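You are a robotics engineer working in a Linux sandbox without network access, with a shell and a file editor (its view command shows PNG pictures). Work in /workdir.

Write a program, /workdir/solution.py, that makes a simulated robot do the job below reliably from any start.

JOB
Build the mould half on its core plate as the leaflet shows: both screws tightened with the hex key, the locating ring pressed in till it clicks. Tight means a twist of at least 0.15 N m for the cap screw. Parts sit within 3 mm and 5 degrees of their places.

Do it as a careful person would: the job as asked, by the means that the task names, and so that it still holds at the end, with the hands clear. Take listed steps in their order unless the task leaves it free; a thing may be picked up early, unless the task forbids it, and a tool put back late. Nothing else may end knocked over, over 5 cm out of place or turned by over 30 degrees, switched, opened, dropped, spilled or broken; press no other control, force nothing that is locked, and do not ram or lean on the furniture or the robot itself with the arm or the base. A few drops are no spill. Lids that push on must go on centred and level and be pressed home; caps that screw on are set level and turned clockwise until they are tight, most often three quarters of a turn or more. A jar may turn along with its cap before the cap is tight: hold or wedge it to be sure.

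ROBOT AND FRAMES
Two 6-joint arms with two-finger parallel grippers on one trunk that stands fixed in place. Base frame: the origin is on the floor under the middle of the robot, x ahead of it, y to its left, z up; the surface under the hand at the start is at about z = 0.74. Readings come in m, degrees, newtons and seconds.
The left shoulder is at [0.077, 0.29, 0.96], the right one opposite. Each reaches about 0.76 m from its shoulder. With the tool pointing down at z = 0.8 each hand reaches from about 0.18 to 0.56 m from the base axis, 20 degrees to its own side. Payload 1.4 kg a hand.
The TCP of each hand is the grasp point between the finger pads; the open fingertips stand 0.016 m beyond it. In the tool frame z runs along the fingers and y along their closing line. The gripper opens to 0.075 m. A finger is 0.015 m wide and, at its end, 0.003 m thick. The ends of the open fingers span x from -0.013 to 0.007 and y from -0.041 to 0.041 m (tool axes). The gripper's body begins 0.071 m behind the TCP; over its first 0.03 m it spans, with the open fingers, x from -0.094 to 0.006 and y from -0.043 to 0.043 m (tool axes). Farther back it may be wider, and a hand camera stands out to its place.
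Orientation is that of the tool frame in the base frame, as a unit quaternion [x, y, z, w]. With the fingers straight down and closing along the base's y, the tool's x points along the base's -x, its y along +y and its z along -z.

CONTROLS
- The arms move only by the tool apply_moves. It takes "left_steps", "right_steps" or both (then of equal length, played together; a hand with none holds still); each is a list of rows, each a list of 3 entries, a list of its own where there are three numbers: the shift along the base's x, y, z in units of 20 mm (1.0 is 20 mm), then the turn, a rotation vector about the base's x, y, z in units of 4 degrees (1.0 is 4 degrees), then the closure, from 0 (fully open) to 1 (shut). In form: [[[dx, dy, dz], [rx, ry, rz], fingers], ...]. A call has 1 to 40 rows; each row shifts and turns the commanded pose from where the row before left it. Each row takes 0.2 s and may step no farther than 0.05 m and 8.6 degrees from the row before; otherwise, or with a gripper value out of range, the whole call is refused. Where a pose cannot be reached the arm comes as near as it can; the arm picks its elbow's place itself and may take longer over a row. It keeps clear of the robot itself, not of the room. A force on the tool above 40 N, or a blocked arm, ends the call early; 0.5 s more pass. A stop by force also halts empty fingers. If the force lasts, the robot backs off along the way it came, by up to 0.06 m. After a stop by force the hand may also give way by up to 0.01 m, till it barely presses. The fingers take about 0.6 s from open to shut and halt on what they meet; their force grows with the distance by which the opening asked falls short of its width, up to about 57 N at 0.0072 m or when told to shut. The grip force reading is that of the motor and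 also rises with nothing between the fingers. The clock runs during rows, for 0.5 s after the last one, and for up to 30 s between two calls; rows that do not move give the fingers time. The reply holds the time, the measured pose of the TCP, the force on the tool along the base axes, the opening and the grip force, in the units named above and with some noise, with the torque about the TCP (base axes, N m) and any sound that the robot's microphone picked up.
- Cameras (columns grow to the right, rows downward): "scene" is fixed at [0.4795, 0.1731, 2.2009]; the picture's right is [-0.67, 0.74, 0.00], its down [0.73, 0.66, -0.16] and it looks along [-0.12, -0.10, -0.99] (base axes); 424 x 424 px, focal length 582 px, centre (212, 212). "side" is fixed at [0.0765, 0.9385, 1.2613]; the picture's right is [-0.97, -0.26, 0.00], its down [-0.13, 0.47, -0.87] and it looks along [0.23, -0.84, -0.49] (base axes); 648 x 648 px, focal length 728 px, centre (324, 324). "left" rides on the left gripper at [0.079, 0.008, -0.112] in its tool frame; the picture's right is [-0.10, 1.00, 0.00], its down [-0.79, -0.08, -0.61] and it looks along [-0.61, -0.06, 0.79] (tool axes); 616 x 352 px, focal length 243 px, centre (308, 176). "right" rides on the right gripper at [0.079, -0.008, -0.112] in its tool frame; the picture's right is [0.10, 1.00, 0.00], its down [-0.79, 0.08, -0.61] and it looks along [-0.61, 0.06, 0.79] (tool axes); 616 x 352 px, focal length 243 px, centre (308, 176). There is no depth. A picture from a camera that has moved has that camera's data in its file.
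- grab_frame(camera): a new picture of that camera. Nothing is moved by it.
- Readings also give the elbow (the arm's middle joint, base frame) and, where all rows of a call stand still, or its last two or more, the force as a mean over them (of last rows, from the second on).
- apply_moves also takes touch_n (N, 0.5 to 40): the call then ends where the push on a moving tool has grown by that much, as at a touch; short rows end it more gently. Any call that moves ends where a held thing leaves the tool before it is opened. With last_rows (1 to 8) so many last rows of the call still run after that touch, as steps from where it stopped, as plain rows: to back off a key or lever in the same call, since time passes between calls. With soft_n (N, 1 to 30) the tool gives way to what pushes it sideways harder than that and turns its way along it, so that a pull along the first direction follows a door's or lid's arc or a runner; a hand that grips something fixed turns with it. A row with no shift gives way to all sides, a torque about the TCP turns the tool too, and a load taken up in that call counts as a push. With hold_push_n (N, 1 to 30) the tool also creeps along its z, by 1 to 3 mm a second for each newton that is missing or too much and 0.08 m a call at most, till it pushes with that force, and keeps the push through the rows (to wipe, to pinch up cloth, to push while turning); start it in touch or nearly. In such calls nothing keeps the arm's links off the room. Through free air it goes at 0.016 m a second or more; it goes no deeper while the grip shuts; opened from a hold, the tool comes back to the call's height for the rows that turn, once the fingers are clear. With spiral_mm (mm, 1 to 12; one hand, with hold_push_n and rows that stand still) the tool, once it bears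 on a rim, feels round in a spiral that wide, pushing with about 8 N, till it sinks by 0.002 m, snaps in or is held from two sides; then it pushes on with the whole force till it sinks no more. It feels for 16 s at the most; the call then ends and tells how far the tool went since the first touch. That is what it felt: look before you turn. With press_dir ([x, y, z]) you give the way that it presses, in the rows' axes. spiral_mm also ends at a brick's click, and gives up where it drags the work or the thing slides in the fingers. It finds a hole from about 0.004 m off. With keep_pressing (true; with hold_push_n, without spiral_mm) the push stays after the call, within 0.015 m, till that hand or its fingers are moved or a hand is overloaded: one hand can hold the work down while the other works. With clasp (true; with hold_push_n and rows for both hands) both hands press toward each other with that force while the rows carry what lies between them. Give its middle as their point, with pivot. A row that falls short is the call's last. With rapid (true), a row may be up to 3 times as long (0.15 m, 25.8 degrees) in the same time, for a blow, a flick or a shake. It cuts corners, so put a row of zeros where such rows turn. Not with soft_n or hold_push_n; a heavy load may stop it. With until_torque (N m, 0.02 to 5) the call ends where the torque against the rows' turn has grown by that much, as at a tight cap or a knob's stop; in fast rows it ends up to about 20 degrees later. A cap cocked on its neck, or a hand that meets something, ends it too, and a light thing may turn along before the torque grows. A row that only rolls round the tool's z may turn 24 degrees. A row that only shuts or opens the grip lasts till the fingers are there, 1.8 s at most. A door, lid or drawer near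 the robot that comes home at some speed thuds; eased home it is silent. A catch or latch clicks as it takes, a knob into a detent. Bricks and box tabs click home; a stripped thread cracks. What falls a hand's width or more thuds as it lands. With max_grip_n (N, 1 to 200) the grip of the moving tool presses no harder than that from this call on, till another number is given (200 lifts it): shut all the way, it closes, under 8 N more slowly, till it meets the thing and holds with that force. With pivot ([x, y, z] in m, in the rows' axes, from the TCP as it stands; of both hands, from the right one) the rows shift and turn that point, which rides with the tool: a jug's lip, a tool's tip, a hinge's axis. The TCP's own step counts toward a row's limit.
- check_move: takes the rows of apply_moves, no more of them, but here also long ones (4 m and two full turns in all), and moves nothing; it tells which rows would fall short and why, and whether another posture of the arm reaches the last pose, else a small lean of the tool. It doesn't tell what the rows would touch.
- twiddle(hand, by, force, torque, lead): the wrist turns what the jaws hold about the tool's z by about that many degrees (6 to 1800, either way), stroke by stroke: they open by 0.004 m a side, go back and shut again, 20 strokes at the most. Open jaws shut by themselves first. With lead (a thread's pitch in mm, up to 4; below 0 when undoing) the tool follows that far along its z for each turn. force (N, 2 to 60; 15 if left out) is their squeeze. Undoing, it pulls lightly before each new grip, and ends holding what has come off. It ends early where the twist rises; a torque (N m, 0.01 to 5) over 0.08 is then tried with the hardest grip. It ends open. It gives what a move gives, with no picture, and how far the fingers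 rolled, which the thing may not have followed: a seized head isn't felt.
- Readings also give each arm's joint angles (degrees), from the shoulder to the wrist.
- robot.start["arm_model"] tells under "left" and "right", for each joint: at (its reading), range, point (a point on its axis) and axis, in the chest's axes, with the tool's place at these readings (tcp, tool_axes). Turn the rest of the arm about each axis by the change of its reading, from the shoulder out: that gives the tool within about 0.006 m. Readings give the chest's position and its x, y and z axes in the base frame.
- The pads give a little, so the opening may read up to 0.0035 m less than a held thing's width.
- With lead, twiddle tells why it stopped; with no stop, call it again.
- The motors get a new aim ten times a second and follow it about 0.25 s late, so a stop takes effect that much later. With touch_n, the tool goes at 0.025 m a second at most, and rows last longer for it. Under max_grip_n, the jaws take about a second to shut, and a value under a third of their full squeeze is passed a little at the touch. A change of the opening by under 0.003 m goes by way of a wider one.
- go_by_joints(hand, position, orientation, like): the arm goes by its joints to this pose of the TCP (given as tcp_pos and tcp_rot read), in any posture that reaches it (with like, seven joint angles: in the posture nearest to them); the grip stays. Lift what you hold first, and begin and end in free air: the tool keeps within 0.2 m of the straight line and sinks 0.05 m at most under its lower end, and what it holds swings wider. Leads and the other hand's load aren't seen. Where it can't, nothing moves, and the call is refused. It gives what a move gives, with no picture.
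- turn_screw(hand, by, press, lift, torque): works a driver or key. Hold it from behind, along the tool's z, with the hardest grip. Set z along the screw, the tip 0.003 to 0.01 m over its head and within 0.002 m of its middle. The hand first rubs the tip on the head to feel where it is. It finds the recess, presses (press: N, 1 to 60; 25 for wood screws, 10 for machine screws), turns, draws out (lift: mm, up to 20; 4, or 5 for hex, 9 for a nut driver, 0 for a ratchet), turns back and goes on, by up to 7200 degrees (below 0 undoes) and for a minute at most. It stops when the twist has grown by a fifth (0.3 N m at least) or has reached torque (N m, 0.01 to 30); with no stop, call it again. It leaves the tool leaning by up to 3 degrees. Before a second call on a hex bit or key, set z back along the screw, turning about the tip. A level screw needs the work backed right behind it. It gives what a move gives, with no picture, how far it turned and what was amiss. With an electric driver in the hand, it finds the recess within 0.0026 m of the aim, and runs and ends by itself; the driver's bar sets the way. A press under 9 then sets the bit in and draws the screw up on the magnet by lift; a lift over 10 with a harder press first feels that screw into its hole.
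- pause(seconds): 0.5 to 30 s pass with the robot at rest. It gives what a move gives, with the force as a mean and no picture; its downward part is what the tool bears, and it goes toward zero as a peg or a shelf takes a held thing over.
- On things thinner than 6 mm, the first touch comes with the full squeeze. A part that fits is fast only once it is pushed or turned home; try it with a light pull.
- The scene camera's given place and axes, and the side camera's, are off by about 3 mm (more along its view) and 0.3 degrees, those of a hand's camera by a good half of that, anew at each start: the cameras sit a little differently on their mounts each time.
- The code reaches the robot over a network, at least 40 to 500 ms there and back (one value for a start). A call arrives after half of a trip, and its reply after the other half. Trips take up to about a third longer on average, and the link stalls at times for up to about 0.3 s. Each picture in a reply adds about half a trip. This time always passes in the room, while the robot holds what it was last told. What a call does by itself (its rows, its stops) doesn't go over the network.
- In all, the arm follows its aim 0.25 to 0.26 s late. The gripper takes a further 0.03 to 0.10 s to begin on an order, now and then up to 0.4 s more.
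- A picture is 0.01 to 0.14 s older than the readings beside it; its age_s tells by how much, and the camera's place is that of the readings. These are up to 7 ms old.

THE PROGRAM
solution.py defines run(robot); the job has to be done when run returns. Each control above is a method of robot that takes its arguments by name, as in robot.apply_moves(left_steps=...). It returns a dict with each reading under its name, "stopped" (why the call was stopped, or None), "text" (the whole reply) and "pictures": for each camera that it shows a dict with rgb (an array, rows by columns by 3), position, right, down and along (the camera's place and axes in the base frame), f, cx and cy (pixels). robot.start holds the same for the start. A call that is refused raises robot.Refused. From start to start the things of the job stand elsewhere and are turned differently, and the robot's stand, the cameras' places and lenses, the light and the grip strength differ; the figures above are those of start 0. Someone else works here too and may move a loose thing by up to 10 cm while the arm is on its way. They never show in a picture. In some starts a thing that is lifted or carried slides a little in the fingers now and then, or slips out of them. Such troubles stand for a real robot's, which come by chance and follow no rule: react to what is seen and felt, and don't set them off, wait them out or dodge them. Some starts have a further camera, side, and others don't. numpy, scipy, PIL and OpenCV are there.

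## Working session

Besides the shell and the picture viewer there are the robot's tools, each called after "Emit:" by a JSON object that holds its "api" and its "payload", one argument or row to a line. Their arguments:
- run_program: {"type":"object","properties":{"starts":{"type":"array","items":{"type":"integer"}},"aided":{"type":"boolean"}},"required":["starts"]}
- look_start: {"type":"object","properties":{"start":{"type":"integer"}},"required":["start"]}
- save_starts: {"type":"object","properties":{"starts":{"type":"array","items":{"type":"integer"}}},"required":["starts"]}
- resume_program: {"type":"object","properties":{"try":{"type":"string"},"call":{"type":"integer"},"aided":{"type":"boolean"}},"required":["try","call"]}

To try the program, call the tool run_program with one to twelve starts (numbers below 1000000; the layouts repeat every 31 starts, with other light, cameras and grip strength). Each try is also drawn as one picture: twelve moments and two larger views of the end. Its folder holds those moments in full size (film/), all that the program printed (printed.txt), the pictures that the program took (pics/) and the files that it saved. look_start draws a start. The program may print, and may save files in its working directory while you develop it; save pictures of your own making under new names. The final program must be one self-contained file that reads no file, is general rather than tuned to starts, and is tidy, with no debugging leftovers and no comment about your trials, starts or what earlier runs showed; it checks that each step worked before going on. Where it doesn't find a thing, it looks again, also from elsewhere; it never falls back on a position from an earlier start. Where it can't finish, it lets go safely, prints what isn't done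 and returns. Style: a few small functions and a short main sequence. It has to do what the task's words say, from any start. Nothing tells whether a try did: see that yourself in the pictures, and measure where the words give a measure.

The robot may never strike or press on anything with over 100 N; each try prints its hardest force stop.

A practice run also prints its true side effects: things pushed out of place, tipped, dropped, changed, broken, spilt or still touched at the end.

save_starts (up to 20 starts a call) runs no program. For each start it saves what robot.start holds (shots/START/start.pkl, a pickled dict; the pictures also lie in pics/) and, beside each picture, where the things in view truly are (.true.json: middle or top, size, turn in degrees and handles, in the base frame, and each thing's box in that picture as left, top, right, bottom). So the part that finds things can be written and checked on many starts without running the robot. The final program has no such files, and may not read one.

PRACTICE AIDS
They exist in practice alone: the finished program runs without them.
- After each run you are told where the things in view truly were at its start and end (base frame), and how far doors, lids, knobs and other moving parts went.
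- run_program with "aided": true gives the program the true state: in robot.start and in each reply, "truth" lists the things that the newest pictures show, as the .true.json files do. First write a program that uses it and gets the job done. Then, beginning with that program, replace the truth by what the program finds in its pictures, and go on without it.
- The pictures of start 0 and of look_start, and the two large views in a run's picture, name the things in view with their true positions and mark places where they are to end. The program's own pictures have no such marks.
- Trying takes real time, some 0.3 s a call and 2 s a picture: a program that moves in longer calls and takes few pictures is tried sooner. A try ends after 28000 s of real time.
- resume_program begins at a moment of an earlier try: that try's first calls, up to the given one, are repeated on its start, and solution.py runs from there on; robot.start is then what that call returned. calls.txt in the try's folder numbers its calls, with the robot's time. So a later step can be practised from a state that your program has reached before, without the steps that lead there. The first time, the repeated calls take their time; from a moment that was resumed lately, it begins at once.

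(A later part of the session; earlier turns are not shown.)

```bash
cd /workdir && cat src/f_arm.py src/g_world.py
```

```text
# ---------------------------------------------------------------- moving an arm

class Arm:
    """One arm. Poses are true poses of the tool; joint angles are as the motors read them."""
    STIFFNESS = np.array([80, 80, 80, 40, 10, 10]) * RAD
    LAG = np.array([0.19, 0.36, 0.29, 0.22, 0.18, 0.22])

    def __init__(self, world, name, side):
        self.world, self.name, self.side = world, name, side
        self.tool = Tool(world.belief, side)
        self.mount = shift(79.1, 8 * side, -112.4) @ turn(Z, 90 + 5.6 * side) @ turn(X, -37.73)
        self.camera = Frame(world.belief, (2, 2, 2.5, 0.2, 0.2, 0.2), self.mount, self.tool)
        self.parking = solve(turn(Z, 75 * side) @ shift(270, 0, 50) @ turn(Y, 170))
        self.fingers = Thing(world.belief, 'fingers', Kind(gripper_shape(OPENING)))
        self.fingers.put(self.tool, twist((0.25, 0, -2.33, 0, -0.25, 0)), spread_of(np.full(6, 0.02)))
        self.held, self.hold, self.closure, self.bias = None, None, 0.0, np.zeros(3)
        self.note(world.robot.start)
        self.tool.anchor()
        self.aim, self.lead = self.tool.joints, np.zeros(6)

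    @property
    def other(self):
        return next(arm for arm in self.world.arms if arm is not self)

    @property
    def parked(self):
        return abs(self.aim - self.parking).max() < 3

    def note(self, reply):
        pose = shift(*np.multiply(reply[self.name + '_tcp_pos'], 1000) + self.bias)
        pose[:3, :3] = Rotation.from_quat(reply[self.name + '_tcp_rot']).as_matrix()
        self.tool.read(solve(inv(self.tool.shoulder) @ pose))
        self.opening, self.reply = 1000 * reply[self.name + '_gripper_width'], reply

    def note_camera(self, picture):
        """Takes the joint angles from a picture's data, and brings later readings in line with them."""
        pose = picture.told @ inv(self.mount)
        self.bias += 0.3 * (pose[:3, 3] - np.multiply(self.reply[self.name + '_tcp_pos'], 1000) - self.bias)
        self.tool.read(solve(inv(self.tool.shoulder) @ pose))

    def bodies(self):
        """The shapes of the arm with their poses."""
        poses = self.tool.links()
        return [(gripper_shape(round(self.opening)), poses[-1])] + [(s, poses[i]) for i, s in LINK_SHAPES.items()]

    def rows(self, path, leading):
        """The rows for a path; leading, each joint is sent ahead by as much as its friction holds it back."""
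        orders = [self.aim + self.lead]
        for joints, ahead in zip(path, np.resize(leading, len(path))):
            self.lead = ahead * np.clip(self.lead + 5 * (joints - self.aim), -self.LAG, self.LAG)
            self.aim = joints
            step = gap(links(orders[-1])[-1], links(joints + self.lead)[-1])
            pieces = int(max(norm(step[:3]) / 48, norm(step[3:]) / 8.4))
            orders += list(np.linspace(orders[-1], joints + self.lead, 2 + pieces + pieces // 2)[1:])
        poses = links(np.array(orders))[-1]
        shifts = np.diff(poses[:, :3, 3], axis=0) / 20
        turns = Rotation.from_matrix((poses[1:] @ inv(poses[:-1]))[:, :3, :3]).as_rotvec() / RAD / 4
        return [[a, b, self.closure] for a, b in zip(shifts.tolist(), turns.tolist())]

    def follow(self, path, leading=True, **options):
        """Runs through joint angles, a row for each."""
        rows = self.rows(np.clip(path, JOINT_LOW - 1, JOINT_HIGH + 1), leading)
        for first in range(0, len(rows), 40):
            self.note(self.world.robot.apply_moves(**{self.name + '_steps': rows[first:first + 40]}, **options))
            self.world.sounds += str(self.reply.get('heard', ''))
            log('  HEARD', self.reply['heard']) if 'heard' in self.reply else 0
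            cramped = "the robot's body" in self.reply['text']
            if self.reply['stopped'] or cramped:
                self.aim, self.lead = self.tool.joints, np.zeros(6)
            if self.held and (self.opening < self.hold.width - 7 or 'left the tool' in self.reply['text']):
                thing, self.held = self.held, None
                thing.lose()
                log('  SLIP', thing.pose[:3, 3], self.reply['stopped'])
                raise Trouble(f'the {thing.name} slipped out of the fingers')
            if self.reply['stopped']:
                raise Stopped(f"the {self.name} arm was {self.reply['stopped']}")
            if cramped:
                self.world.beam = shift(4) @ self.world.beam
                raise Moved(f"the {self.name} arm needs more room from the robot's body")

    def settle(self, path, swing=0.7):
        """Follows a path in free air and rocks the joints at its end, so that friction leaves them on their aim."""
        rocking = np.outer(swing * np.array([1, -0.85, 0.7, -0.55, 0.4, -0.25, 0, 0]), (1, 1, -1, 1.5, 1.5, 1.5))
        self.follow(np.vstack([path, path[-1] + rocking]), leading=False)
        miss = self.tool.joints - self.aim
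        self.aim = self.aim + miss * np.clip(abs(miss) / 0.5, 0.3, 1)

    def relax(self):
        """Takes all push off the tool."""
        self.follow([self.tool.joints], leading=False)

    def grip(self, opening):
        self.closure = float(np.clip(1 - opening / OPENING, 0, 1))
        self.follow([self.aim] * 3, leading=False)

    def strain(self, poses):
        read = solve(inv(self.tool.base.pose) @ poses) - self.tool.offset.value
        return np.maximum(strain(read), np.minimum(strain(solve(inv(self.tool.shoulder) @ poses)), 40))

    def price(self, poses, terrain, opening=OPENING):
        """How bad each pose is for this arm; 1000 or more where it cannot be taken."""
        total = self.strain(poses)
        fine = total < 1000
        total[fine] += terrain.cost(poses[fine], hand_points(round(opening), self.side))
        return total

    def points(self):
        """Points on the hand and on what it holds, in tool axes."""
        points = hand_points(round(self.opening), self.side)
        return np.vstack([points, carry(self.held.local, self.held.shape.edges[:200, :3])]) if self.held else points

    def swept(self, path):
        """Points on the whole arm as it goes through joint angles."""
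        poses = self.tool.base.pose @ np.array(links(path + self.tool.errors(path[-1])))
        parts = [carry(poses[-1], self.points()[::3])] + [carry(poses[i], points) for i, points in LINK_POINTS.items()]
        return np.concatenate(parts, 1).reshape(-1, 3)

    def route(self, goal):
        """A clear path to given joint angles, high over the table unless it is short."""
        terrain, points = self.world.terrain(), self.points()
        ends = np.array([self.tool.pose_at(self.aim), self.tool.pose_at(goal)])
        clearance = carry(ends, points)[..., Z].min(1) - TABLE
        ways, options = [[self.aim, goal]] if norm((ends[1] - ends[0])[:2, 3]) < 30 else [], []
        for level, shrink in ((115, 1), (140, 1), (180, 1), (140, 0.85), (200, 0.85), (260, 0.7), (300, 1)):
            vias = inv(self.tool.base.pose) @ shift(z=np.maximum(level - clearance, 0) * [[0.3], [0.6], [1]]) @ ends
            vias[2, :, :2, 3] *= shrink
            vias = np.clip(solve(vias) - self.tool.errors(goal), JOINT_LOW + (2, 2, 8, 1, 2, 2), JOINT_HIGH - 1)
            ways.append([self.aim, *vias[:, 0], *vias[::-1, 1], goal])
        for corners in ways:
            poses = shift(z=-6) @ self.tool.base.pose @ links(glide(corners, 10) + self.tool.errors(goal))[-1]
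            away = norm((poses[:, None] - ends)[..., :3, 3], axis=2).min(1) > 8
            options.append((terrain.cost(poses[away], points).sum() + 2 * len(options), corners))
            if options[-1][0] < 8:
                break
        price, corners = min(options, key=lambda option: option[0])
        log('  route', len(options), price) if price > 500 else None
        if price >= 4000:
            raise Trouble(f'the {self.name} arm finds no clear way')
        return glide(corners, 30 if self.held else 42)

    def travel(self, pose, settle=False):
        """Goes to a pose through free air, with the other arm out of the way."""
        self.other.park()
        path = self.route(self.tool.joints_for(pose))
        if settle:
            self.settle(path)
        else:
            self.follow(np.vstack([path, path[-1]]), leading=False)
            miss = self.tool.joints - self.aim
            self.aim = self.aim + miss - np.clip(miss, -0.8, 0.8)

    def straight(self, pose, pace):
        """The path along a straight line to a pose."""
        steps = np.outer((0.75, 0.5, 0.25, 0), gap(pose, self.tool.pose_at(self.aim)))
        return glide([self.aim] + [self.tool.joints_for(via) for via in pose @ twist(steps)], pace)

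    def rise(self, height, pace=8):
        self.follow(self.straight(shift(z=height) @ self.tool.pose_at(self.aim), pace))

    def draw_clear(self):
        """Rises till the hand and what it holds are above all that stands near them."""
        points, terrain = carry(self.tool.pose, self.points()), self.world.terrain()
        depth = (terrain.height(points, 2) + 12 - points[:, Z]).max()
        if depth > 0:
            self.relax()
            self.rise(min(depth, 100) + 6, 5)

    def lower(self, pose):
        """Goes straight down to a pose and makes up for the joints' lag."""
        self.follow(self.straight(pose, 4))
        for _ in range(3):
            if 0.8 < (self.tool.pose - pose)[Z, 3] < 5:
                self.follow([self.aim + self.tool.joints_for(pose) - self.tool.joints])

    def pressing(self, joints, point, force):
        """The aim at which the soft joints, held at these angles, press a point down with so many newtons."""
        twists = adjoint(shift(*-point)) @ screws(self.tool.base.pose @ np.array(links(joints + self.tool.errors(joints))))
        return joints - force * twists[Z] / RAD / 1000 / self.STIFFNESS

    def park(self):
        if not self.parked:
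            self.follow(self.route(self.parking), leading=False)


# ---------------------------------------------------------------- the world as seen

ON_TABLE = (5, 5, 0.1, 0.05, 0.05, 4)
IN_HOLE = spread_of((0.3, 0.3, 0.4, 0.6, 0.6, 1))
# A sudden change that a thing may have undergone: its likeliest twist, and a covariance.
Jolt = collections.namedtuple('Jolt', 'step spread')


def along(way, farthest):
    """The jolt of a thing that has moved some distance one way."""
    step = np.r_[way, 0, 0, 0] * farthest
    return Jolt(0.55 * step, np.outer(step, step) / 11 + spread_of((0.2, 0.2, 0.2, 0.3, 0.3, 0.2)))


def nudged(thing):
    """The jolt of a loose thing that has been pushed a little."""
    return Jolt(np.zeros(6), spread_of(freedom(thing), level_axes(thing.pose)))


def jammed(thing, farthest):
    """The jolt of a thing that has not gone all the way into its seat; a low one may be cocked."""
    step, spread = along((0, 0, 1), farthest)
    tilt = 300 / thing.shape.size[X] * (thing.shape.size[X] > 2 * thing.shape.top)
    return Jolt(step, spread + spread_of((0, 0, 0, tilt, tilt, 0)))


@functools.lru_cache(maxsize=None)
def built_up(thing, *parts):
    """The shape of a thing together with parts that sit on it."""
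    return joined([(thing.shape, np.eye(4))] + [(part.shape, part.local) for part in parts]) if parts else thing.shape


def evidence(match):
    return (match.support - 0.45) * match.share if match else 0


class World:
    """The arms and the things, kept up to date from pictures."""

    def __init__(self, robot):
        self.robot, self.belief = robot, Belief()
        self.arms = [Arm(self, 'left', 1), Arm(self, 'right', -1)]
        self.overhead = Frame(self.belief, (3, 3, 5, 0.3, 0.3, 0.3), Picture(robot.start['pictures']['scene']).told)
        self.things = [Thing(self.belief, name, kind) for name, kind in KINDS.items() for _ in kind.seats or [None]]
        self.leaflet, self.core, self.rack = self.things[:3]
        self.beam, self.spots, self.whites, self.sounds, self.setbacks = shift(2), [], {}, '', 0
        for name, places in RACK_PLACES.items():
            for thing, place in zip(self.named(name), places):
                thing.put(self.rack, place, IN_HOLE + spread_of((0, 0, 0, 0.5, 0.5, 3)))
                thing.lost, thing.holes[self.rack] = False, place

    def named(self, name):
        return [thing for thing in self.things if thing.name == name]

    def nearer_arm(self, spot):
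        return min(self.arms, key=lambda arm: norm(arm.tool.shoulder[:3, 3] - spot))

    def known(self):
        return [thing for thing in self.things if thing.known]

    def missing(self):
        return [thing for thing in self.things if thing.lost]

    def terrain(self, *without):
        without += tuple(arm.held for arm in self.arms)
        return Terrain([(t.shape, t.pose) for t in self.known() if t not in without] + [(BEAM, self.beam)])

    def look(self, arm=None, doubted=None, jolts=(), discover=True):
        """Takes a picture with an arm's camera or the scene's, and learns from it."""
        name, camera = (arm.name, arm.camera) if arm else ('scene', self.overhead)
        picture = Picture(self.robot.grab_frame(camera=name)['pictures'][name])
        if arm:
            arm.note_camera(picture)
            if arm.opening > OPENING - 0.7:
                self.track(picture, camera, arm.fingers)
            if arm.held:
                arm.held.doubt(spread_of((0.05, 0.03, 0.1, 0.15, 0.15, 0.1), arm.hold.pinch))
                self.core.doubt(spread_of((0.15, 0.15, 0, 0, 0, 0.15)))
        self.note_blockers(picture, camera)
        places = [flat(thing.pose[:3, 3]) for thing in self.known() if not thing.parent and thing is not self.leaflet]
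        picture.white = self.whites[name] = table_colour(picture, camera.pose, places, self.whites.get(name, picture.white))
        absent = self.track_all(picture, camera, doubted, jolts)
        if arm and len(absent) > 1 + sum(thing.seen is True for thing in self.known() if not thing.parent):
            log('  BEWILDERED', len(absent))
            arm.tool.offset.doubt(spread_of((1, 0.5, 0.5, 2.5, 2.5, 2.5)))
            absent = self.track_all(picture, camera, doubted, jolts)
        for thing in absent if arm and discover else ():
            thing.lost, thing.fallen = True, len(self.spots) > 0
            log('  LOST', thing.name, np.array(thing.match[2:]))
        if discover and self.leaflet.known and not len(self.spots):
            match = picture.match(self.leaflet.shape, inv(camera.pose) @ self.leaflet.pose, spread_of(ON_TABLE) + IN_HOLE, self.leaflet)
            self.leaflet.lost = evidence(match) < -0.1
            log('  LOST leaflet') if self.leaflet.lost else 0
        if discover and self.missing():
            self.revisit(picture, camera)
            self.discover(picture, camera)
        return picture

    def track_all(self, picture, camera, doubted, jolts):
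        """Fits the things in view, the plainest first; gives the loose ones that are not where they were."""
        pose, absent = camera.pose, []
        scale = {t: picture.focal / norm((t.pose - pose)[:3, 3]) * (t is not self.leaflet) for t in self.known()}
        for thing in sorted(scale, key=lambda t: (t is doubted, -scale[t] * len(t.shape.edges))):
            near = scale[thing] > (0 if camera is self.overhead else 0.55) and thing.parent not in absent
            thing.seen = self.track(picture, camera, thing, jolts if thing is doubted else ()) if near else None
            if thing.seen is False and not thing.parent:
                absent.append(thing)
            if norm(gap(pose, camera.pose)) > 3:
                pose = camera.pose
                self.note_blockers(picture, camera)
        return absent

    def note_blockers(self, picture, camera):
        picture.blockers, back = [], inv(camera.pose)
        for arm in self.arms:
            own = camera is arm.camera
            for shape, pose in arm.bodies()[:1] if own else arm.bodies():
                picture.block(arm, shape, back @ pose, 1.2 if own else 15)
        picture.block(self, BEAM, back, 8)
        for thing in self.known():
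            picture.block(thing, thing.shape, back @ thing.pose, 8 if thing is self.leaflet else -0.6)

    def track(self, picture, camera, thing, jolts=()):
        """Fits a thing where it is expected: True if it is there, False if not, None if that can't be told."""
        pose, jacobian = inv(camera.pose) @ thing.pose, thing.relative_to(camera)
        ray = np.r_[inv(pose)[:3, 3], 0, 0, 0]
        blur = np.outer(ray, ray) * (0.25 * norm(ray) / picture.focal / thing.shape.size.max()) ** 2
        spread = jacobian @ self.belief.cov @ jacobian.T + blur + spread_of([norm(ray) / 2000] * 3 + [0.05] * 3)
        shape = built_up(thing, *(part for part in self.things if part.parent is thing and part.fitted and not part.round))
        match, change = picture.match(shape, pose, spread, thing), Jolt(np.zeros(6), 0)
        if match and not (jolts or thing.parent or thing.lost) and match.support < 0.55 < match.share:
            jolts = [nudged(thing)]
        for jolt in jolts:
            other = picture.match(shape, pose @ twist(jolt.step), spread + jolt.spread, thing)
            if evidence(other) > max(evidence(match), 0) + 0.06 and other.surprise < 12:
                log('  jolt', thing.name, other.step + jolt.step, np.array([match.support if match else 0, other.support]))
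                match, change = other, jolt
        thing.match = match
        if not match:
            return None
        alike = isinstance(thing.parent, Tool) or looks_like(picture, thing, pose @ twist(change.step + match.step))
        needed = 0.7 if alike is False else 0.52 if thing.fallen or thing.lost else 0.31 + match.surprise / 150
        if match.surprise > 50 or match.support < needed:
            return False if match.share > 0.55 else None
        if thing.lost and not alike:
            return None
        thing.local = thing.local @ twist(change.step)
        thing.doubt(change.spread)
        self.belief.correct(jacobian, spread + change.spread, match.step, match.gain)
        return True if match.share > 0.15 else None

    def revisit(self, picture, camera):
        """Looks for missing things in the holes that they came from or were bound for."""
        for thing in self.missing():
            for base, seat in thing.holes.items():
                near = picture.focal > 0.75 * norm((base.pose @ seat - camera.pose)[:3, 3])
                if near and thing.lost and base.known and not any(t.sits(base, seat, 99) for t in self.named(thing.name)):
                    spread = IN_HOLE + spread_of((0, 0, 0.5, 0, 0, 15 * (base is self.rack)))
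                    thing.fallen = not self.adopt(picture, camera, thing, base, seat, spread, [jammed(thing, thing.kind.gates[0])])

    def levels(self, thing):
        """The heights over the table at which a thing may have come to rest."""
        tops = [carry(t.pose, t.shape.solids[0])[:, Z].max() - TABLE for t in self.known()
                if t.shape.size[X] > 100 and t is not self.leaflet and norm((t.pose - thing.pose)[:2, 3]) < 300]
        return sorted({0, *np.round(tops)}) if thing.fallen else [0]

    def discover(self, picture, camera):
        """Looks for the things that are missing."""
        self.note_blockers(picture, camera)
        for owner, shape, back, _, _ in picture.blockers:
            picture.cover(shape, inv(back), owner in self.things[1:] and any(t.fallen for t in self.missing()))
        for name in dict.fromkeys(thing.name for thing in self.missing()):
            spare = sorted((thing for thing in self.named(name) if thing.lost), key=lambda thing: not thing.fallen)
            shape = built_up(spare[0], *(thing for thing in self.things if thing.parent is spare[0] and not thing.lost))
            rests = [shift(z=level) @ rest for level in self.levels(spare[0]) for rest in spare[0].rests(spare[0].fallen)]
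            for thing, pose in zip(spare, sightings(picture, camera.pose, spare[0], shape, rests, self.terrain())):
                if self.adopt(picture, camera, thing, None, pose, spread_of(freedom(thing), level_axes(pose))):
                    self.note_blockers(picture, camera)
                    picture.cover(shape, inv(camera.pose) @ thing.pose)

    def adopt(self, picture, camera, thing, parent, local, spread, jolts=()):
        """Puts a missing thing at a place if the picture bears that out."""
        last = thing.pose
        thing.put(parent, local, spread)
        thing.seen = thing is self.leaflet or self.track(picture, camera, thing, jolts)
        log('  found' if thing.seen else '  not', thing.name, getattr(parent, 'name', ''), thing.pose[:3, 3], thing.pose[2, 2].round(1), thing.match and np.array(thing.match[2:]))
        thing.lost = not thing.seen
        if thing.lost:
            thing.put(None, last, IN_HOLE)
        return thing.seen


def freedom(thing):
    """How well a resting thing's place is known at first sight: a plate that fell may lean on something."""
    return np.add(ON_TABLE, np.multiply((0, 0, 3, 2.5, 2.5, 0), thing.fallen and thing.flat))


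def sightings(picture, camera, thing, shape, rests, terrain):
    """The poses at which a picture shows such a thing at rest, the clearest first."""
    found, free = [], freedom(thing) > 1
    for rest in rests:
        axes, level = level_axes(rest), TABLE + carry(rest, shape.corners)[:, Z].min()
        spread = spread_of(np.maximum(freedom(thing) * 0.8, (0, 0, 1, 0.4, 0.4, 0)), axes)
        for pose in guesses(picture, camera, shape, rest, lambda middles: abs(terrain.height(middles) - level) < 2.5):
            match = picture.match(shape, inv(camera) @ pose, spread)
            odd = 0.05 * (level > TABLE + 1) + 0.04 * (rest[Z, Z] < 0.9 and thing.name not in RACK_PLACES)
            score = match.support * match.share ** 0.3 - odd if match and match.share > 0.55 else 0
            if score > (0.42 if thing.name == 'leaflet' else 0.56):
                pose = pose @ axes @ twist(adjoint(inv(axes)) @ match.step * free) @ inv(axes)
                taken = np.mean(terrain.height(carry(pose, shape.body)) > level + 2)
                if taken < 0.3 and looks_like(picture, thing, inv(camera) @ pose):
                    same_way = thing.name != 'core plate' or pose[:3, X] @ thing.pose[:3, X] > 0
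                    found.append((score, pose if same_way else pose @ turn(Z, 180)))
    poses = [pose for _, pose in sorted(found, key=lambda item: -item[0])]
    middles = [carry(pose, shape.corners).mean(0) for pose in poses]
    return [pose for i, pose in enumerate(poses) if all(norm(middles[i] - m) > 0.9 * shape.size[Y] for m in middles[:i])]


def viewpoints(arm, spot, distances=(200, 250, 310), tilts=(0, 15, 30, 45), bearings=(12, 22)):
    """Poses, with their prices, from which an arm's camera has a free view of a spot."""
    heading = np.angle(complex(*(spot - arm.tool.shoulder[:3, 3])[:2])) / RAD
    yaw, tilt, bearing, distance = (a.ravel() for a in np.meshgrid(range(-90, 91, 30), tilts, bearings, distances))
    ahead = shift(distance * np.sin(bearing * RAD) - 79, 0, 112 - distance * np.cos(bearing * RAD))
    poses = shift(*spot) @ turn(Z, heading + yaw) @ turn(Y, 180 - tilt) @ ahead
    prices = arm.price(shift(z=-25) @ poses, arm.world.terrain()) + strain(arm.tool.joints_for(poses))
    good = (prices < 5) & (poses[:, Z, 3] > TABLE + 140)
    return poses[good], prices[good]


def calibrate(arm, spot, count=6):
    """Looks at a spot from poses as different as can be, which shows the arm's errors."""
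    poses, prices = viewpoints(arm, spot, (200, 250, 310, 380))
    if not len(poses):
        return
    joints = arm.tool.joints_for(poses)
    novelty = 1e4 - abs(joints[:, 5]) - 10 * prices - 0.2 * abs(poses[:, Z, 3] - TABLE - 180)
    for turn_number in range(min(count, len(poses))):
        best = novelty.argmax()
        arm.travel(poses[best], settle=not turn_number)
        arm.world.look(arm, discover=turn_number > 0)
        novelty = np.minimum(novelty, norm((joints - joints[best]) * (1, 1, 1, 1, 1, 0.5), axis=1))


def survey(arm, rings=((400, 12), (260, 0))):
    """Sweeps an arm's camera over its side of the table."""
    for way, (radius, tilt) in zip(itertools.cycle(BOTH), rings):
        for swing in (-40, -5, 30, 65)[::way]:
            pose = arm.tool.shoulder @ turn(Z, swing * arm.side) @ shift(radius, 0, -15) @ turn(Y, 180 - tilt)
            if arm.world.missing() and arm.price(pose[None], arm.world.terrain())[0] < 2.4:
                arm.travel(pose)
                arm.world.look(arm)


def peer(world, spot, doubted=None, jolts=()):
    """Looks at a spot from near by with the nearer arm's camera, each time from elsewhere."""
    arm = world.nearer_arm(spot)
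    poses, prices = viewpoints(arm, spot)
    if len(poses):
        arm.travel(poses[np.argmin(prices + poses[:, Z, 3] / 30 + RANDOM.uniform(0, 3, len(poses)))])
        world.look(arm, doubted, jolts)


def post_watcher(arm, spot):
    """Sends the other arm to where it sees a spot across this arm's line of sight, well clear of this arm."""
    watcher, taken = arm.other, KDTree(arm.swept(arm.aim[None]))
    poses, prices = viewpoints(watcher, spot, range(240, 440, 25), (30, 45, 55, 65), (18, 28))
    rays, own = (poses @ watcher.mount)[:, :3, 3] - spot, flat(arm.camera.pose[:3, 3] - spot)
    worth = 1000 * abs((flat(rays) / own).imag) * abs(own) / norm(rays, axis=1) ** 2 - prices / 10 - (rays[:, Z] < 40) / 2
    for best in np.argsort(-worth):
        joints = watcher.tool.joints_for(poses[best])
        if taken.query(watcher.swept(joints[None]), distance_upper_bound=70)[0].min() > 70:
            route = watcher.route(joints)
            if taken.query(watcher.swept(route), distance_upper_bound=50)[0].min() > 50:
                log('watcher', '%.1f' % worth[best], 'dist %.0f across %.0f down %.0f' % (norm(rays[best]), np.angle(flat(rays[best]) / own) / RAD, np.arcsin(rays[best, Z] / norm(rays[best])) / RAD), joints.round())
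                watcher.closure = 0.0
                watcher.follow([*route, joints, joints], leading=False)
                return watcher.tool.play.doubt(spread_of((0.25, 0.25, 0.25, 0.6, 0.6, 0.6)))


def park_arms(world):
    for arm in world.arms:
        arm.park()


def search(world, found, spot=None):
    """Looks near a spot, from above and all over the table, until found() holds."""
    def from_above():
        park_arms(world)
        world.look()
    near = [] if spot is None else [functools.partial(peer, world, np.r_[spot[:2] + aside, TABLE])
                                    for aside in ((0, 0), (0, 0), (70, 70), (-70, 70), (-70, -70), (70, -70))]
    sweeps = [functools.partial(survey, arm, rings) for rings in (((400, 12), (260, 0)), ((480, 30), (330, 0), (190, -5)))
              for arm in world.arms]
    for attempt in near[:2] + [from_above] + near[2:] + sweeps:
        if not found():
            attempt()
```

```bash
cd /workdir && cat src/h_plan.py src/i_handle.py
```

```text
# ---------------------------------------------------------------- choosing grips

Grip = collections.namedtuple('Grip', 'pinch pose width opening price')
DROPS = np.array([0, 2, 5, 8, 10.5, 12, 14, 18])
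REGRIP = 7
STEEP = (0, -12, 10, 20, 30, 38, 45, 52, 58, 64)
ASKEW = (-165, -150, -135, -115, -100, -85, -70, -55, -45, -35, -25, 72, 85, 100, 115, 135, 150, 165, 180)


def fingertips(tilt):
    """For fingers that lean so far and end on a level: the height of their pads, and the tool's pose from there."""
    cos, sin = np.cos(tilt * RAD), np.sin(tilt * RAD)
    return shift(z=5.6 * abs(cos) + max(6.3 * sin, -8.5 * sin)), turn(Y, 180 - tilt) @ shift(z=-11.5)


def grips(thing):
    """The ways to hold a thing; pinch lies upright between the fingertips, pose is the tool's."""
    found = []
    for number, (width, height, yaw, offsets) in enumerate(thing.kind.pinches):
        backs = (0, 2.8) if not thing.upright and width < 15 else (0,)
        for x, tilt, back in itertools.product(offsets, STEEP if thing.upright else STEEP + ASKEW, backs):
            pads, tool = fingertips(tilt)
            pinch = turn(Z, yaw) @ shift(x, 0, height) @ pads
            if height > 0 or abs(tilt) > 110:
                found.append(Grip(pinch, pinch @ tool @ shift(z=-back), width, min(OPENING, width + (14 if thing.round else 20)),
                                  number + abs(x) / 4 + 3 * (width > 60) + back))
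    return found


def access(arm, terrain, poses, grip, rise, drops=DROPS[:1]):
    """The prices of holding a thing at poses and above them, for each height at which it is let go."""
    tools = poses @ grip.pose
    leaning = (np.arccos(np.clip(-tools[:, Z, Z], -1, 1)) / RAD / 35) ** 2 + 1000 * (abs(tools[:, Z, Y]) > 0.2)
    return (arm.price(shift(z=drops) @ tools[:, None], terrain, grip.opening) + 0.3 * drops
            + (arm.strain(shift(z=rise) @ tools) + leaning + grip.price / 2)[:, None])


def headroom(thing):
    """How far a thing has to rise to come free."""
    return thing.kind.gates[0] + 15 if thing.parent else 20


def seating(thing, base, seat):
    """The price, for an arm and a grip, of putting a thing into a seat; a plate held off its middle sags."""
    poses, rise = base.pose @ seat @ thing.symmetries, thing.kind.gates[0] + 15
    return lambda arm, grip, terrain: access(arm, terrain, poses, grip, rise, DROPS).min() + (grip.pinch[X, 3] / 7) ** 2


def plan(world, thing, use):
    """An arm, a grip and a turn of the thing that suit its use, and a stop for a new grip if it needs one."""
    terrain, ways = world.terrain(thing), list(itertools.product(world.arms, grips(thing)))

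    def prices(pose, rise):
        return np.array([access(arm, terrain, pose @ thing.symmetries, grip, rise)[:, 0] for arm, grip in ways])
    taking = prices(thing.pose, headroom(thing))
    using = np.array([use(arm, grip, terrain) for arm, grip in ways]) + RANDOM.uniform(0, 2 * world.setbacks, len(ways))
    stops, onward = [None], using[None]
    if (taking.min(1) + using).min() > using.min() + REGRIP + 3:
        stops += rack_stops(world, thing) + table_stops(world, thing, terrain, attitudes(thing))
        there = np.array([prices(stop, 35).min(1) for stop in stops[1:]]).reshape(-1, len(ways))
        for _ in range(3):
            onward = np.vstack([using, there + REGRIP + (there + onward.min(0)).min(1, keepdims=True)])
    totals = taking.min(1) + onward
    if totals.min() >= 1000:
        peer(world, thing.pose[:3, 3])
        raise Trouble(f'no arm can bring the {thing.name} to its place')
    stop, way = np.unravel_index(totals.argmin(), totals.shape)
    log('plan', thing.name, ways[way][0].name, 'tilt %.0f x %.0f w %d' % (np.degrees(np.arctan2(-ways[way][1].pose[2, 0], -ways[way][1].pose[2, 2])), ways[way][1].pinch[0, 3], ways[way][1].width), 'price %.1f take %.1f use %.1f' % (totals.min(), taking[way].min(), using.min()), 'RELAY %s' % stops[stop][:3, 3] if stop else '')
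    return *ways[way], thing.symmetries[taking[way].argmin()], stops[stop]


def rack_stops(world, thing):
    """The poses in which a thing from the rack can be put back into its hole."""
    if world.rack not in thing.holes or not world.rack.known:
        return []
    return list(world.rack.pose @ thing.holes[world.rack] @ turn(Z, np.arange(0, 180, 180 if thing.round else 30)))


def attitudes(thing):
    """How a thing may be set down. One that has toppled may be let go leaning, to tip over into the next rest."""
    leans = (11, -11, 100)[:2 + (thing.pose[Z, Z] < -0.9)] if thing.kind.falls and thing.name not in RACK_PLACES else ()
    if thing.upright:
        return thing.rests(thing.name in RACK_PLACES)
    return thing.rests(True) + [thing.resting(turn(Y, lean)) for lean in leans]


def table_stops(world, thing, terrain, rests, count=16):
    """Poses on free table, amid the places where things have stood, in which a thing can be set down."""
    stops, shoulders = [], np.array([flat(arm.tool.shoulder[:3, 3]) for arm in world.arms])
    first, second = (shoulders[abs(shoulders - flat(t.pose[:3, 3])).argmin()] for t in (thing, world.core))
    for rest in rests:
        corners = carry(rest, thing.shape.corners)
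        spots = RANDOM.dirichlet(np.full(len(world.spots), 0.15), 1500) @ world.spots
        poses = shift(spots.real, spots.imag, TABLE) @ turn(Z, RANDOM.uniform(0, 360, len(spots)))
        ground = skin(Shape([box(*np.ptp(corners, axis=0)[:2] + 50, 0, 1, *corners.mean(0)[:2])]), 12)
        free = (terrain.height(carry(poses, ground)) == TABLE).all(1)
        awkward = np.maximum(abs(abs(spots - first) - 430), abs(abs(spots - second) - 430))
        order = np.argsort(awkward + RANDOM.uniform(0, 2000, len(spots)) * (awkward > 110) + RANDOM.uniform(0, 4000, len(spots)))
        stops += list(poses[order[free[order]][:count]] @ rest)
    return stops


# ---------------------------------------------------------------- taking and setting down

def confirm(arm, thing, grip=None):
    """Looks whether a thing is still where it was, with room for a grip."""
    before = thing.pose
    arm.world.look(arm, thing, [] if thing.parent else [nudged(thing)])
    log('  confirm', thing.seen, thing.match and np.array(thing.match[2:]), gap(before, thing.pose)) if not thing.seen or thing.match.support < .6 or norm(gap(before, thing.pose)[:3]) > 1 else 0
    if not thing.known or norm(gap(before, thing.pose)) > 12:
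        raise Moved(f'the {thing.name} is not where it was')
    if grip and arm.price(shift(z=[2]) @ thing.pose @ grip.pose, arm.world.terrain(thing), grip.opening - 4)[0] >= 1000:
        raise Moved(f'there is no room to take the {thing.name}')


def take(arm, thing, grip, turned):
    """Grips a thing and lifts it free."""
    thing.rebase(turned)
    above = carry(thing.pose, thing.shape.corners)[:, Z].max() - (thing.pose @ grip.pinch)[Z, 3] + 16
    arm.closure = 1 - grip.opening / OPENING
    arm.travel(shift(z=above + 35) @ thing.pose @ grip.pose)
    confirm(arm, thing, grip)
    for _ in range(3):
        arm.settle(arm.straight(shift(z=above) @ thing.pose @ grip.pose, 12))
        confirm(arm, thing, grip)
        if norm((arm.tool.pose - thing.pose @ grip.pose)[:2, 3]) < 1.8:
            break
    arm.lower(thing.pose @ grip.pose)
    arm.grip(0)
    log('  width %.1f' % arm.opening, gap(thing.pose @ grip.pinch, arm.tool.pose @ inv(grip.pose) @ grip.pinch))
    if not -4 < arm.opening - grip.width < 2:
        arm.grip(grip.opening)
        arm.rise(above)
        thing.lose()
        raise Trouble(f'the fingers missed the {thing.name}')
    lift = headroom(thing)
    note_grip(arm, thing, grip)
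    arm.rise(lift + 8)
    check_hold(arm)


def note_grip(arm, thing, grip):
    """From now on the thing rides with the tool; the jaws have centred and squared it."""
    squared = np.array([0, 1, 0, 1, 0, 1])
    thing.attach(arm.tool)
    thing.rebase(grip.pinch)
    thing.local = thing.local @ twist(gap(thing.local, inv(grip.pose) @ grip.pinch) * squared)
    thing.doubt(spread_of((0.4, 0.4, 0.3, 0.8, 1.2 + 2 * thing.fallen, 0.6)), keep=1 - squared)
    thing.rebase(inv(grip.pinch))
    arm.held, arm.hold, thing.fallen = thing, grip, False


def check_hold(arm):
    """Looks how the held thing sits in the fingers: it may have slid down or swung."""
    thing, before = arm.held, arm.held.local
    jolts = [Jolt(np.zeros(6), spread_of((0.3, 0.3, 0.3, 2, 1.5, 0.5), arm.hold.pinch)), along(-thing.pose[Z, :3], 10)]
    arm.world.look(arm, thing, jolts)
    if not arm.other.parked:
        own = thing.local, thing.seen, thing.match and np.array(thing.match[2:])  # log(
        thing.doubt(spread_of((0.5, 0.2, 1, 0.1, 1.2, 0.1), arm.hold.pinch))
        arm.world.look(arm.other, thing, jolts, discover=False)
        log('  across', *own[1:], thing.seen, thing.match and np.array(thing.match[2:]), gap(own[0], thing.local)[:3], 'core', arm.world.core.match and np.array(arm.world.core.match[2:]))
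    log('  hold', thing.seen, thing.match and np.array(thing.match[2:]), gap(before, thing.local)) if not thing.seen or thing.match.support < .55 or norm(gap(before, thing.local)) > .9 else 0


def line_up(arm, target, height, tolerance=0.8):
    """Brings the held thing to a height over its target, as exactly as the camera shows."""
    thing = arm.held
    for attempt in range(7):
        pose = shift(z=height) @ target() @ inv(thing.local)
        if norm((pose - arm.tool.pose)[:2, 3]) > 25 or norm(gap(pose, arm.tool.pose)[3:]) > 25:
            arm.travel(shift(z=20) @ pose, settle=True)
        elif attempt or norm(gap(pose, arm.tool.pose)) > 2:
            arm.settle(arm.straight(pose, 10))
        check_hold(arm)
        miss = gap(shift(z=height) @ target(), thing.pose)
        aside = norm(miss[:2]) + abs(miss[5]) * RAD * thing.shape.size[X] / 3
        if aside < tolerance * 1.25 ** attempt and abs(miss[Z]) < 4:
            log('  line', attempt, miss) if attempt > 2 else 0
            return
    raise Trouble(f'the {thing.name} cannot be lined up')


def wiggle(arm, target, radius, force):
    """Moves the held thing round in growing circles, tapping it down."""
    thing = arm.held
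    foot = target @ shift(z=gap(target, thing.pose)[Z] - 0.5)
    phase = np.arange(26) * 0.8
    size = radius * np.minimum(np.linspace(0.2, 1.15, 26), np.linspace(8, 0, 26))
    swings = np.c_[np.cos(phase), np.sin(phase), 0 * phase, 0.2 * np.cos(0.6 * phase), 0.2 * np.sin(0.6 * phase),
                   0.4 * np.sin(1.45 * phase)]
    path = arm.tool.joints_for(foot @ twist(swings * size[:, None]) @ inv(thing.local))
    pushes = itertools.cycle((force, force, 0))
    arm.follow([arm.pressing(joints, foot[:3, 3], push) for joints, push in zip(path, pushes)])


def sink(arm, target, floor, enough):
    """Lowers the held thing gate by gate, working it in where it catches; gives the height that it gets to."""
    thing, stuck = arm.held, 0
    height = gap(target, thing.pose)[Z]
    while height > (enough if stuck else floor + 1.8) and stuck < 4:
        gate = next((gate for gate in thing.kind.gates if gate < height + 4.5), 0)
        aim = max(min(gate, height + 2) - 7, height - (7 if stuck else 25), floor - 1)
        arm.follow(arm.straight(target @ shift(z=aim - 0.5) @ inv(thing.local), 3))
        log('  sink to %.0f' % aim, gap(target, thing.pose))
        if gap(target, thing.pose)[Z] > aim + 2.8:
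            wiggle(arm, target, 2.5 + 1.3 * stuck, 1.6 + 0.3 * stuck)
            log('  wiggled', gap(target, thing.pose))
        before, height = height, gap(target, thing.pose)[Z]
        stuck = stuck + 1 if height > before - 1.5 else 0
    return height


def let_go(arm, parent, local, spread, jolts=()):
    """Opens the fingers, rises, and sees whether the thing is where it should now be."""
    thing, arm.held = arm.held, None
    thing.put(parent, local, spread)
    thing.seen = None
    arm.relax()
    arm.grip(arm.hold.opening)
    arm.rise(50, 10)
    arm.world.look(arm, thing, jolts)
    log('  left', thing.seen, thing.match and np.array(thing.match[2:]), gap(local, thing.local))
    for _ in range(2):
        if not thing.seen and thing.known:
            peer(arm.world, carry(thing.pose, thing.shape.solids[0]).mean(0), thing, jolts)
            log('  peered', thing.seen, thing.match and np.array(thing.match[2:]), gap(local, thing.local))
    if not thing.seen:
        thing.lose()


def best_turn(arm, pose, rise, drops):
    """The turn of the held thing, and the height for letting go, that suit the arm best at a pose."""
    thing = arm.held
    slid = shift(z=max(0, rotate(pose, (inv(thing.local) - arm.hold.pose)[:3, 3])[Z]))
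    prices = access(arm, arm.world.terrain(), slid @ pose @ thing.symmetries, arm.hold, rise, drops)
    turned, drop = np.unravel_index(prices.argmin(), prices.shape)
    log('  PRICE', prices.min()) if prices.min() > 100 else 0
    return thing.symmetries[turned], drops[drop]


def set_down(arm, stop):
    """Puts the held thing on the table or into the rack."""
    thing, rack = arm.held, arm.world.rack
    if carry(stop, thing.shape.corners)[:, Z].min() > TABLE + 3:
        return fit(arm, rack, inv(rack.pose) @ stop)
    stop = stop @ best_turn(arm, stop, 20, DROPS[:1])[0]
    line_up(arm, lambda: stop, 14, 4)
    arm.lower(shift(z=-0.5) @ stop @ inv(thing.local))
    thing.lost = thing.fallen = stop[Z, Z] < 0.999 or rack in thing.holes
    let_go(arm, None, stop, spread_of(ON_TABLE, level_axes(stop)))


def fit(arm, base, seat):
    """Puts the held thing into its seat on another one."""
    thing, gates = arm.held, arm.held.kind.gates
    thing.holes[base] = seat

    def target():
        if not base.known:
            raise Trouble(f'the {base.name} is not where it was')
        return base.pose @ seat @ turned @ shift(*aside * arm.hold.pinch[:3, X])
    for aside in (0, 2, -2):
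        turned, _ = best_turn(arm, base.pose @ seat, gates[0] + 15, DROPS)
        line_up(arm, target, gates[0] + 7)
        drop = best_turn(arm, base.pose @ seat, gates[0] + 15, DROPS)[1]
        enough = np.clip(gates[-1] - 4, drop + 2.5, drop + 8)
        height = sink(arm, target(), drop, enough)
        if height < max(enough, gates[0] - 25, 5) and norm(gap(target(), thing.pose)[:2]) < 10:
            return let_go(arm, base, seat @ turned, IN_HOLE, [jammed(thing, max(height, 0) + 4)])
        arm.relax()
        arm.rise(gates[0] + 14 - height, 4)
        thing.doubt(spread_of((0.5, 0.2, 0.5, 1, 2.5, 0.3), arm.hold.pinch))
    raise Trouble(f'the {thing.name} does not go in')


def press(world, thing, force):
    """Presses on a thing's top with the fingertips, and looks how far it has gone."""
    opening = {'locating ring': 21, 'return spring': 11, 'core insert': 9}.get(thing.name, 0 if thing.round else 20)
    top, terrain = thing.pose @ shift(z=thing.shape.top), world.terrain(thing)
    poses = (top @ thing.symmetries[:, None] @ [np.matmul(*fingertips(tilt)) for tilt in STEEP]).reshape(-1, 4, 4)
    prices = np.array([arm.price(shift(z=1) @ poses, terrain, opening) + 8 * poses[:, Z, Z]
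                       + norm(arm.tool.shoulder - top) / 100 for arm in world.arms])
    if prices.min() > 900:
        raise Trouble(f'no hand can press on the {thing.name}')
    arm, pose = world.arms[prices.min(1).argmin()], poses[prices.min(0).argmin()]
    arm.closure = 1 - opening / OPENING
    arm.travel(shift(z=35) @ pose)
    for _ in range(2):
        world.look(arm)
        arm.settle(arm.straight(shift(z=9) @ pose, 10))
    arm.follow(arm.straight(shift(z=-2) @ pose, 3))
    touching = arm.tool.joints_for(shift(z=-2) @ pose)
    log('  touch', (arm.tool.pose - pose)[:3, 3])
    arm.follow(np.linspace(arm.aim, arm.pressing(touching, top[:3, 3], force), 12))
    log('  press', force, (arm.tool.pose - pose)[:3, 3], arm.reply[arm.name + '_ft_force'])
    arm.follow(glide([arm.aim, touching], 10))
    arm.rise(45)
    thing.doubt(spread_of((0.1, 0.1, 2.5, 0.3, 0.3, 0)))
    world.look(arm)
    log('  pressed', thing.seen, thing.local[:3, 3])


def shove(world, plate):
    """Pushes a plate that is hard to reach along the table to where it is easier; False if that doesn't pay."""
    terrain, options = world.terrain(plate), []

    def taking(places):
        return np.min([access(arm, terrain, places @ turned, grip, 20)[:, 0]
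                       for arm, grip, turned in itertools.product(world.arms, grips(plate), plate.symmetries)], 0)
    now = taking(plate.pose[None])[0]
    for side in plate.pose @ turn(Z, np.array([90, -90])) @ shift(45, 0, 1.5) if now > 25 else ():
        pushes = side @ shift(-np.arange(0, 100, 5))
        places = pushes[:-3] @ inv(side) @ plate.pose
        free = (terrain.height(carry(places, plate.shape.edges[:, :3]), 1) == TABLE).all(1).cumprod()
        prices = np.convolve(taking(places) + 1000 * (1 - free), (0.5, 0.5), 'valid')
        for arm, yaw, tilt in itertools.product(world.arms, (0, 180), STEEP + (-25, -35, -45)):
            way = pushes[:prices.argmin() + 4] @ turn(Z, yaw) @ np.matmul(*fingertips(tilt))
            hindrance = arm.price(np.r_[shift(z=35) @ way[:1], way], terrain, 40).max()
            options.append((prices.min() + hindrance / (1 if hindrance >= 1000 else 3) + abs(tilt) / 30, arm, way))
    price, arm, way = min(options, key=lambda option: option[0], default=(now, None, None))
    if price > min(now, 1000) - 12:
        return False
    log('shove', len(way), now, price, way[-1][:2, 3] - way[0][:2, 3])
    arm.closure = 1 - 40 / OPENING
    arm.travel(shift(z=35) @ way[0], settle=True)
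    confirm(arm, plate)
    arm.lower(way[0])
    arm.follow(arm.straight(way[-1], 4))
    arm.follow(arm.straight(shift(z=45) @ way[-3], 8))
    plate.lost = True
    world.look(arm)
    return True


def put_back(arm):
    """Returns the held thing to the rack if it came from there, or else sets it down on free table."""
    thing, world, terrain = arm.held, arm.world, arm.world.terrain()
    rests = thing.rests(True) + attitudes(thing) + [thing.resting(np.eye(4))]
    for stops in itertools.chain([rack_stops(world, thing)] * 2, (table_stops(world, thing, terrain, [r]) for r in rests)):
        prices = [access(arm, terrain, stop @ thing.symmetries, arm.hold, 35).min() for stop in stops]
        if arm.held and min(prices, default=1000) < 1000:
            try:
                return set_down(arm, stops[np.argmin(prices + 2 * np.sign(np.arange(len(stops))))])
            except Trouble as trouble:
                print(trouble)
                arm.draw_clear()
    raise Trouble(f'the {thing.name} could not be put down')


def free_hands(world):
    """Draws the hands clear and puts back what they hold."""
    for arm in world.arms:
        arm.draw_clear()
        if arm.held:
            put_back(arm)


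def fetch(world, things, use):
    """Takes one of some equal things in a grip that suits its use, setting it down on the way if need be."""
    for arm in world.arms:
        if arm.held in things and use(arm, arm.hold, world.terrain()) < 25:
            return arm
    free_hands(world)
    for _ in range(12):
        thing = find(world, things)
        try:
            if thing.flat and not thing.parent and shove(world, thing):
                continue
            arm, grip, turned, stop = plan(world, thing, use)
            take(arm, thing, grip, turned)
            if stop is None:
                return arm
            set_down(arm, stop)
        except Moved as news:
            print(news)
    raise Trouble(f'the {things[0].name} cannot be taken')


def find(world, things):
    """The first of some equal things that is known; what is missing of them, or the core plate, is looked for."""
    for wanted in (world.core, *(thing.parent or thing for thing in things)):
        search(world, lambda: wanted.known, wanted.pose[:3, 3])
    thing = next((thing for thing in things if thing.known), None)
    if not thing or not world.core.known:
        raise Trouble(f'the {things[0].name if world.core.known else world.core.name} cannot be found')
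    return thing
```

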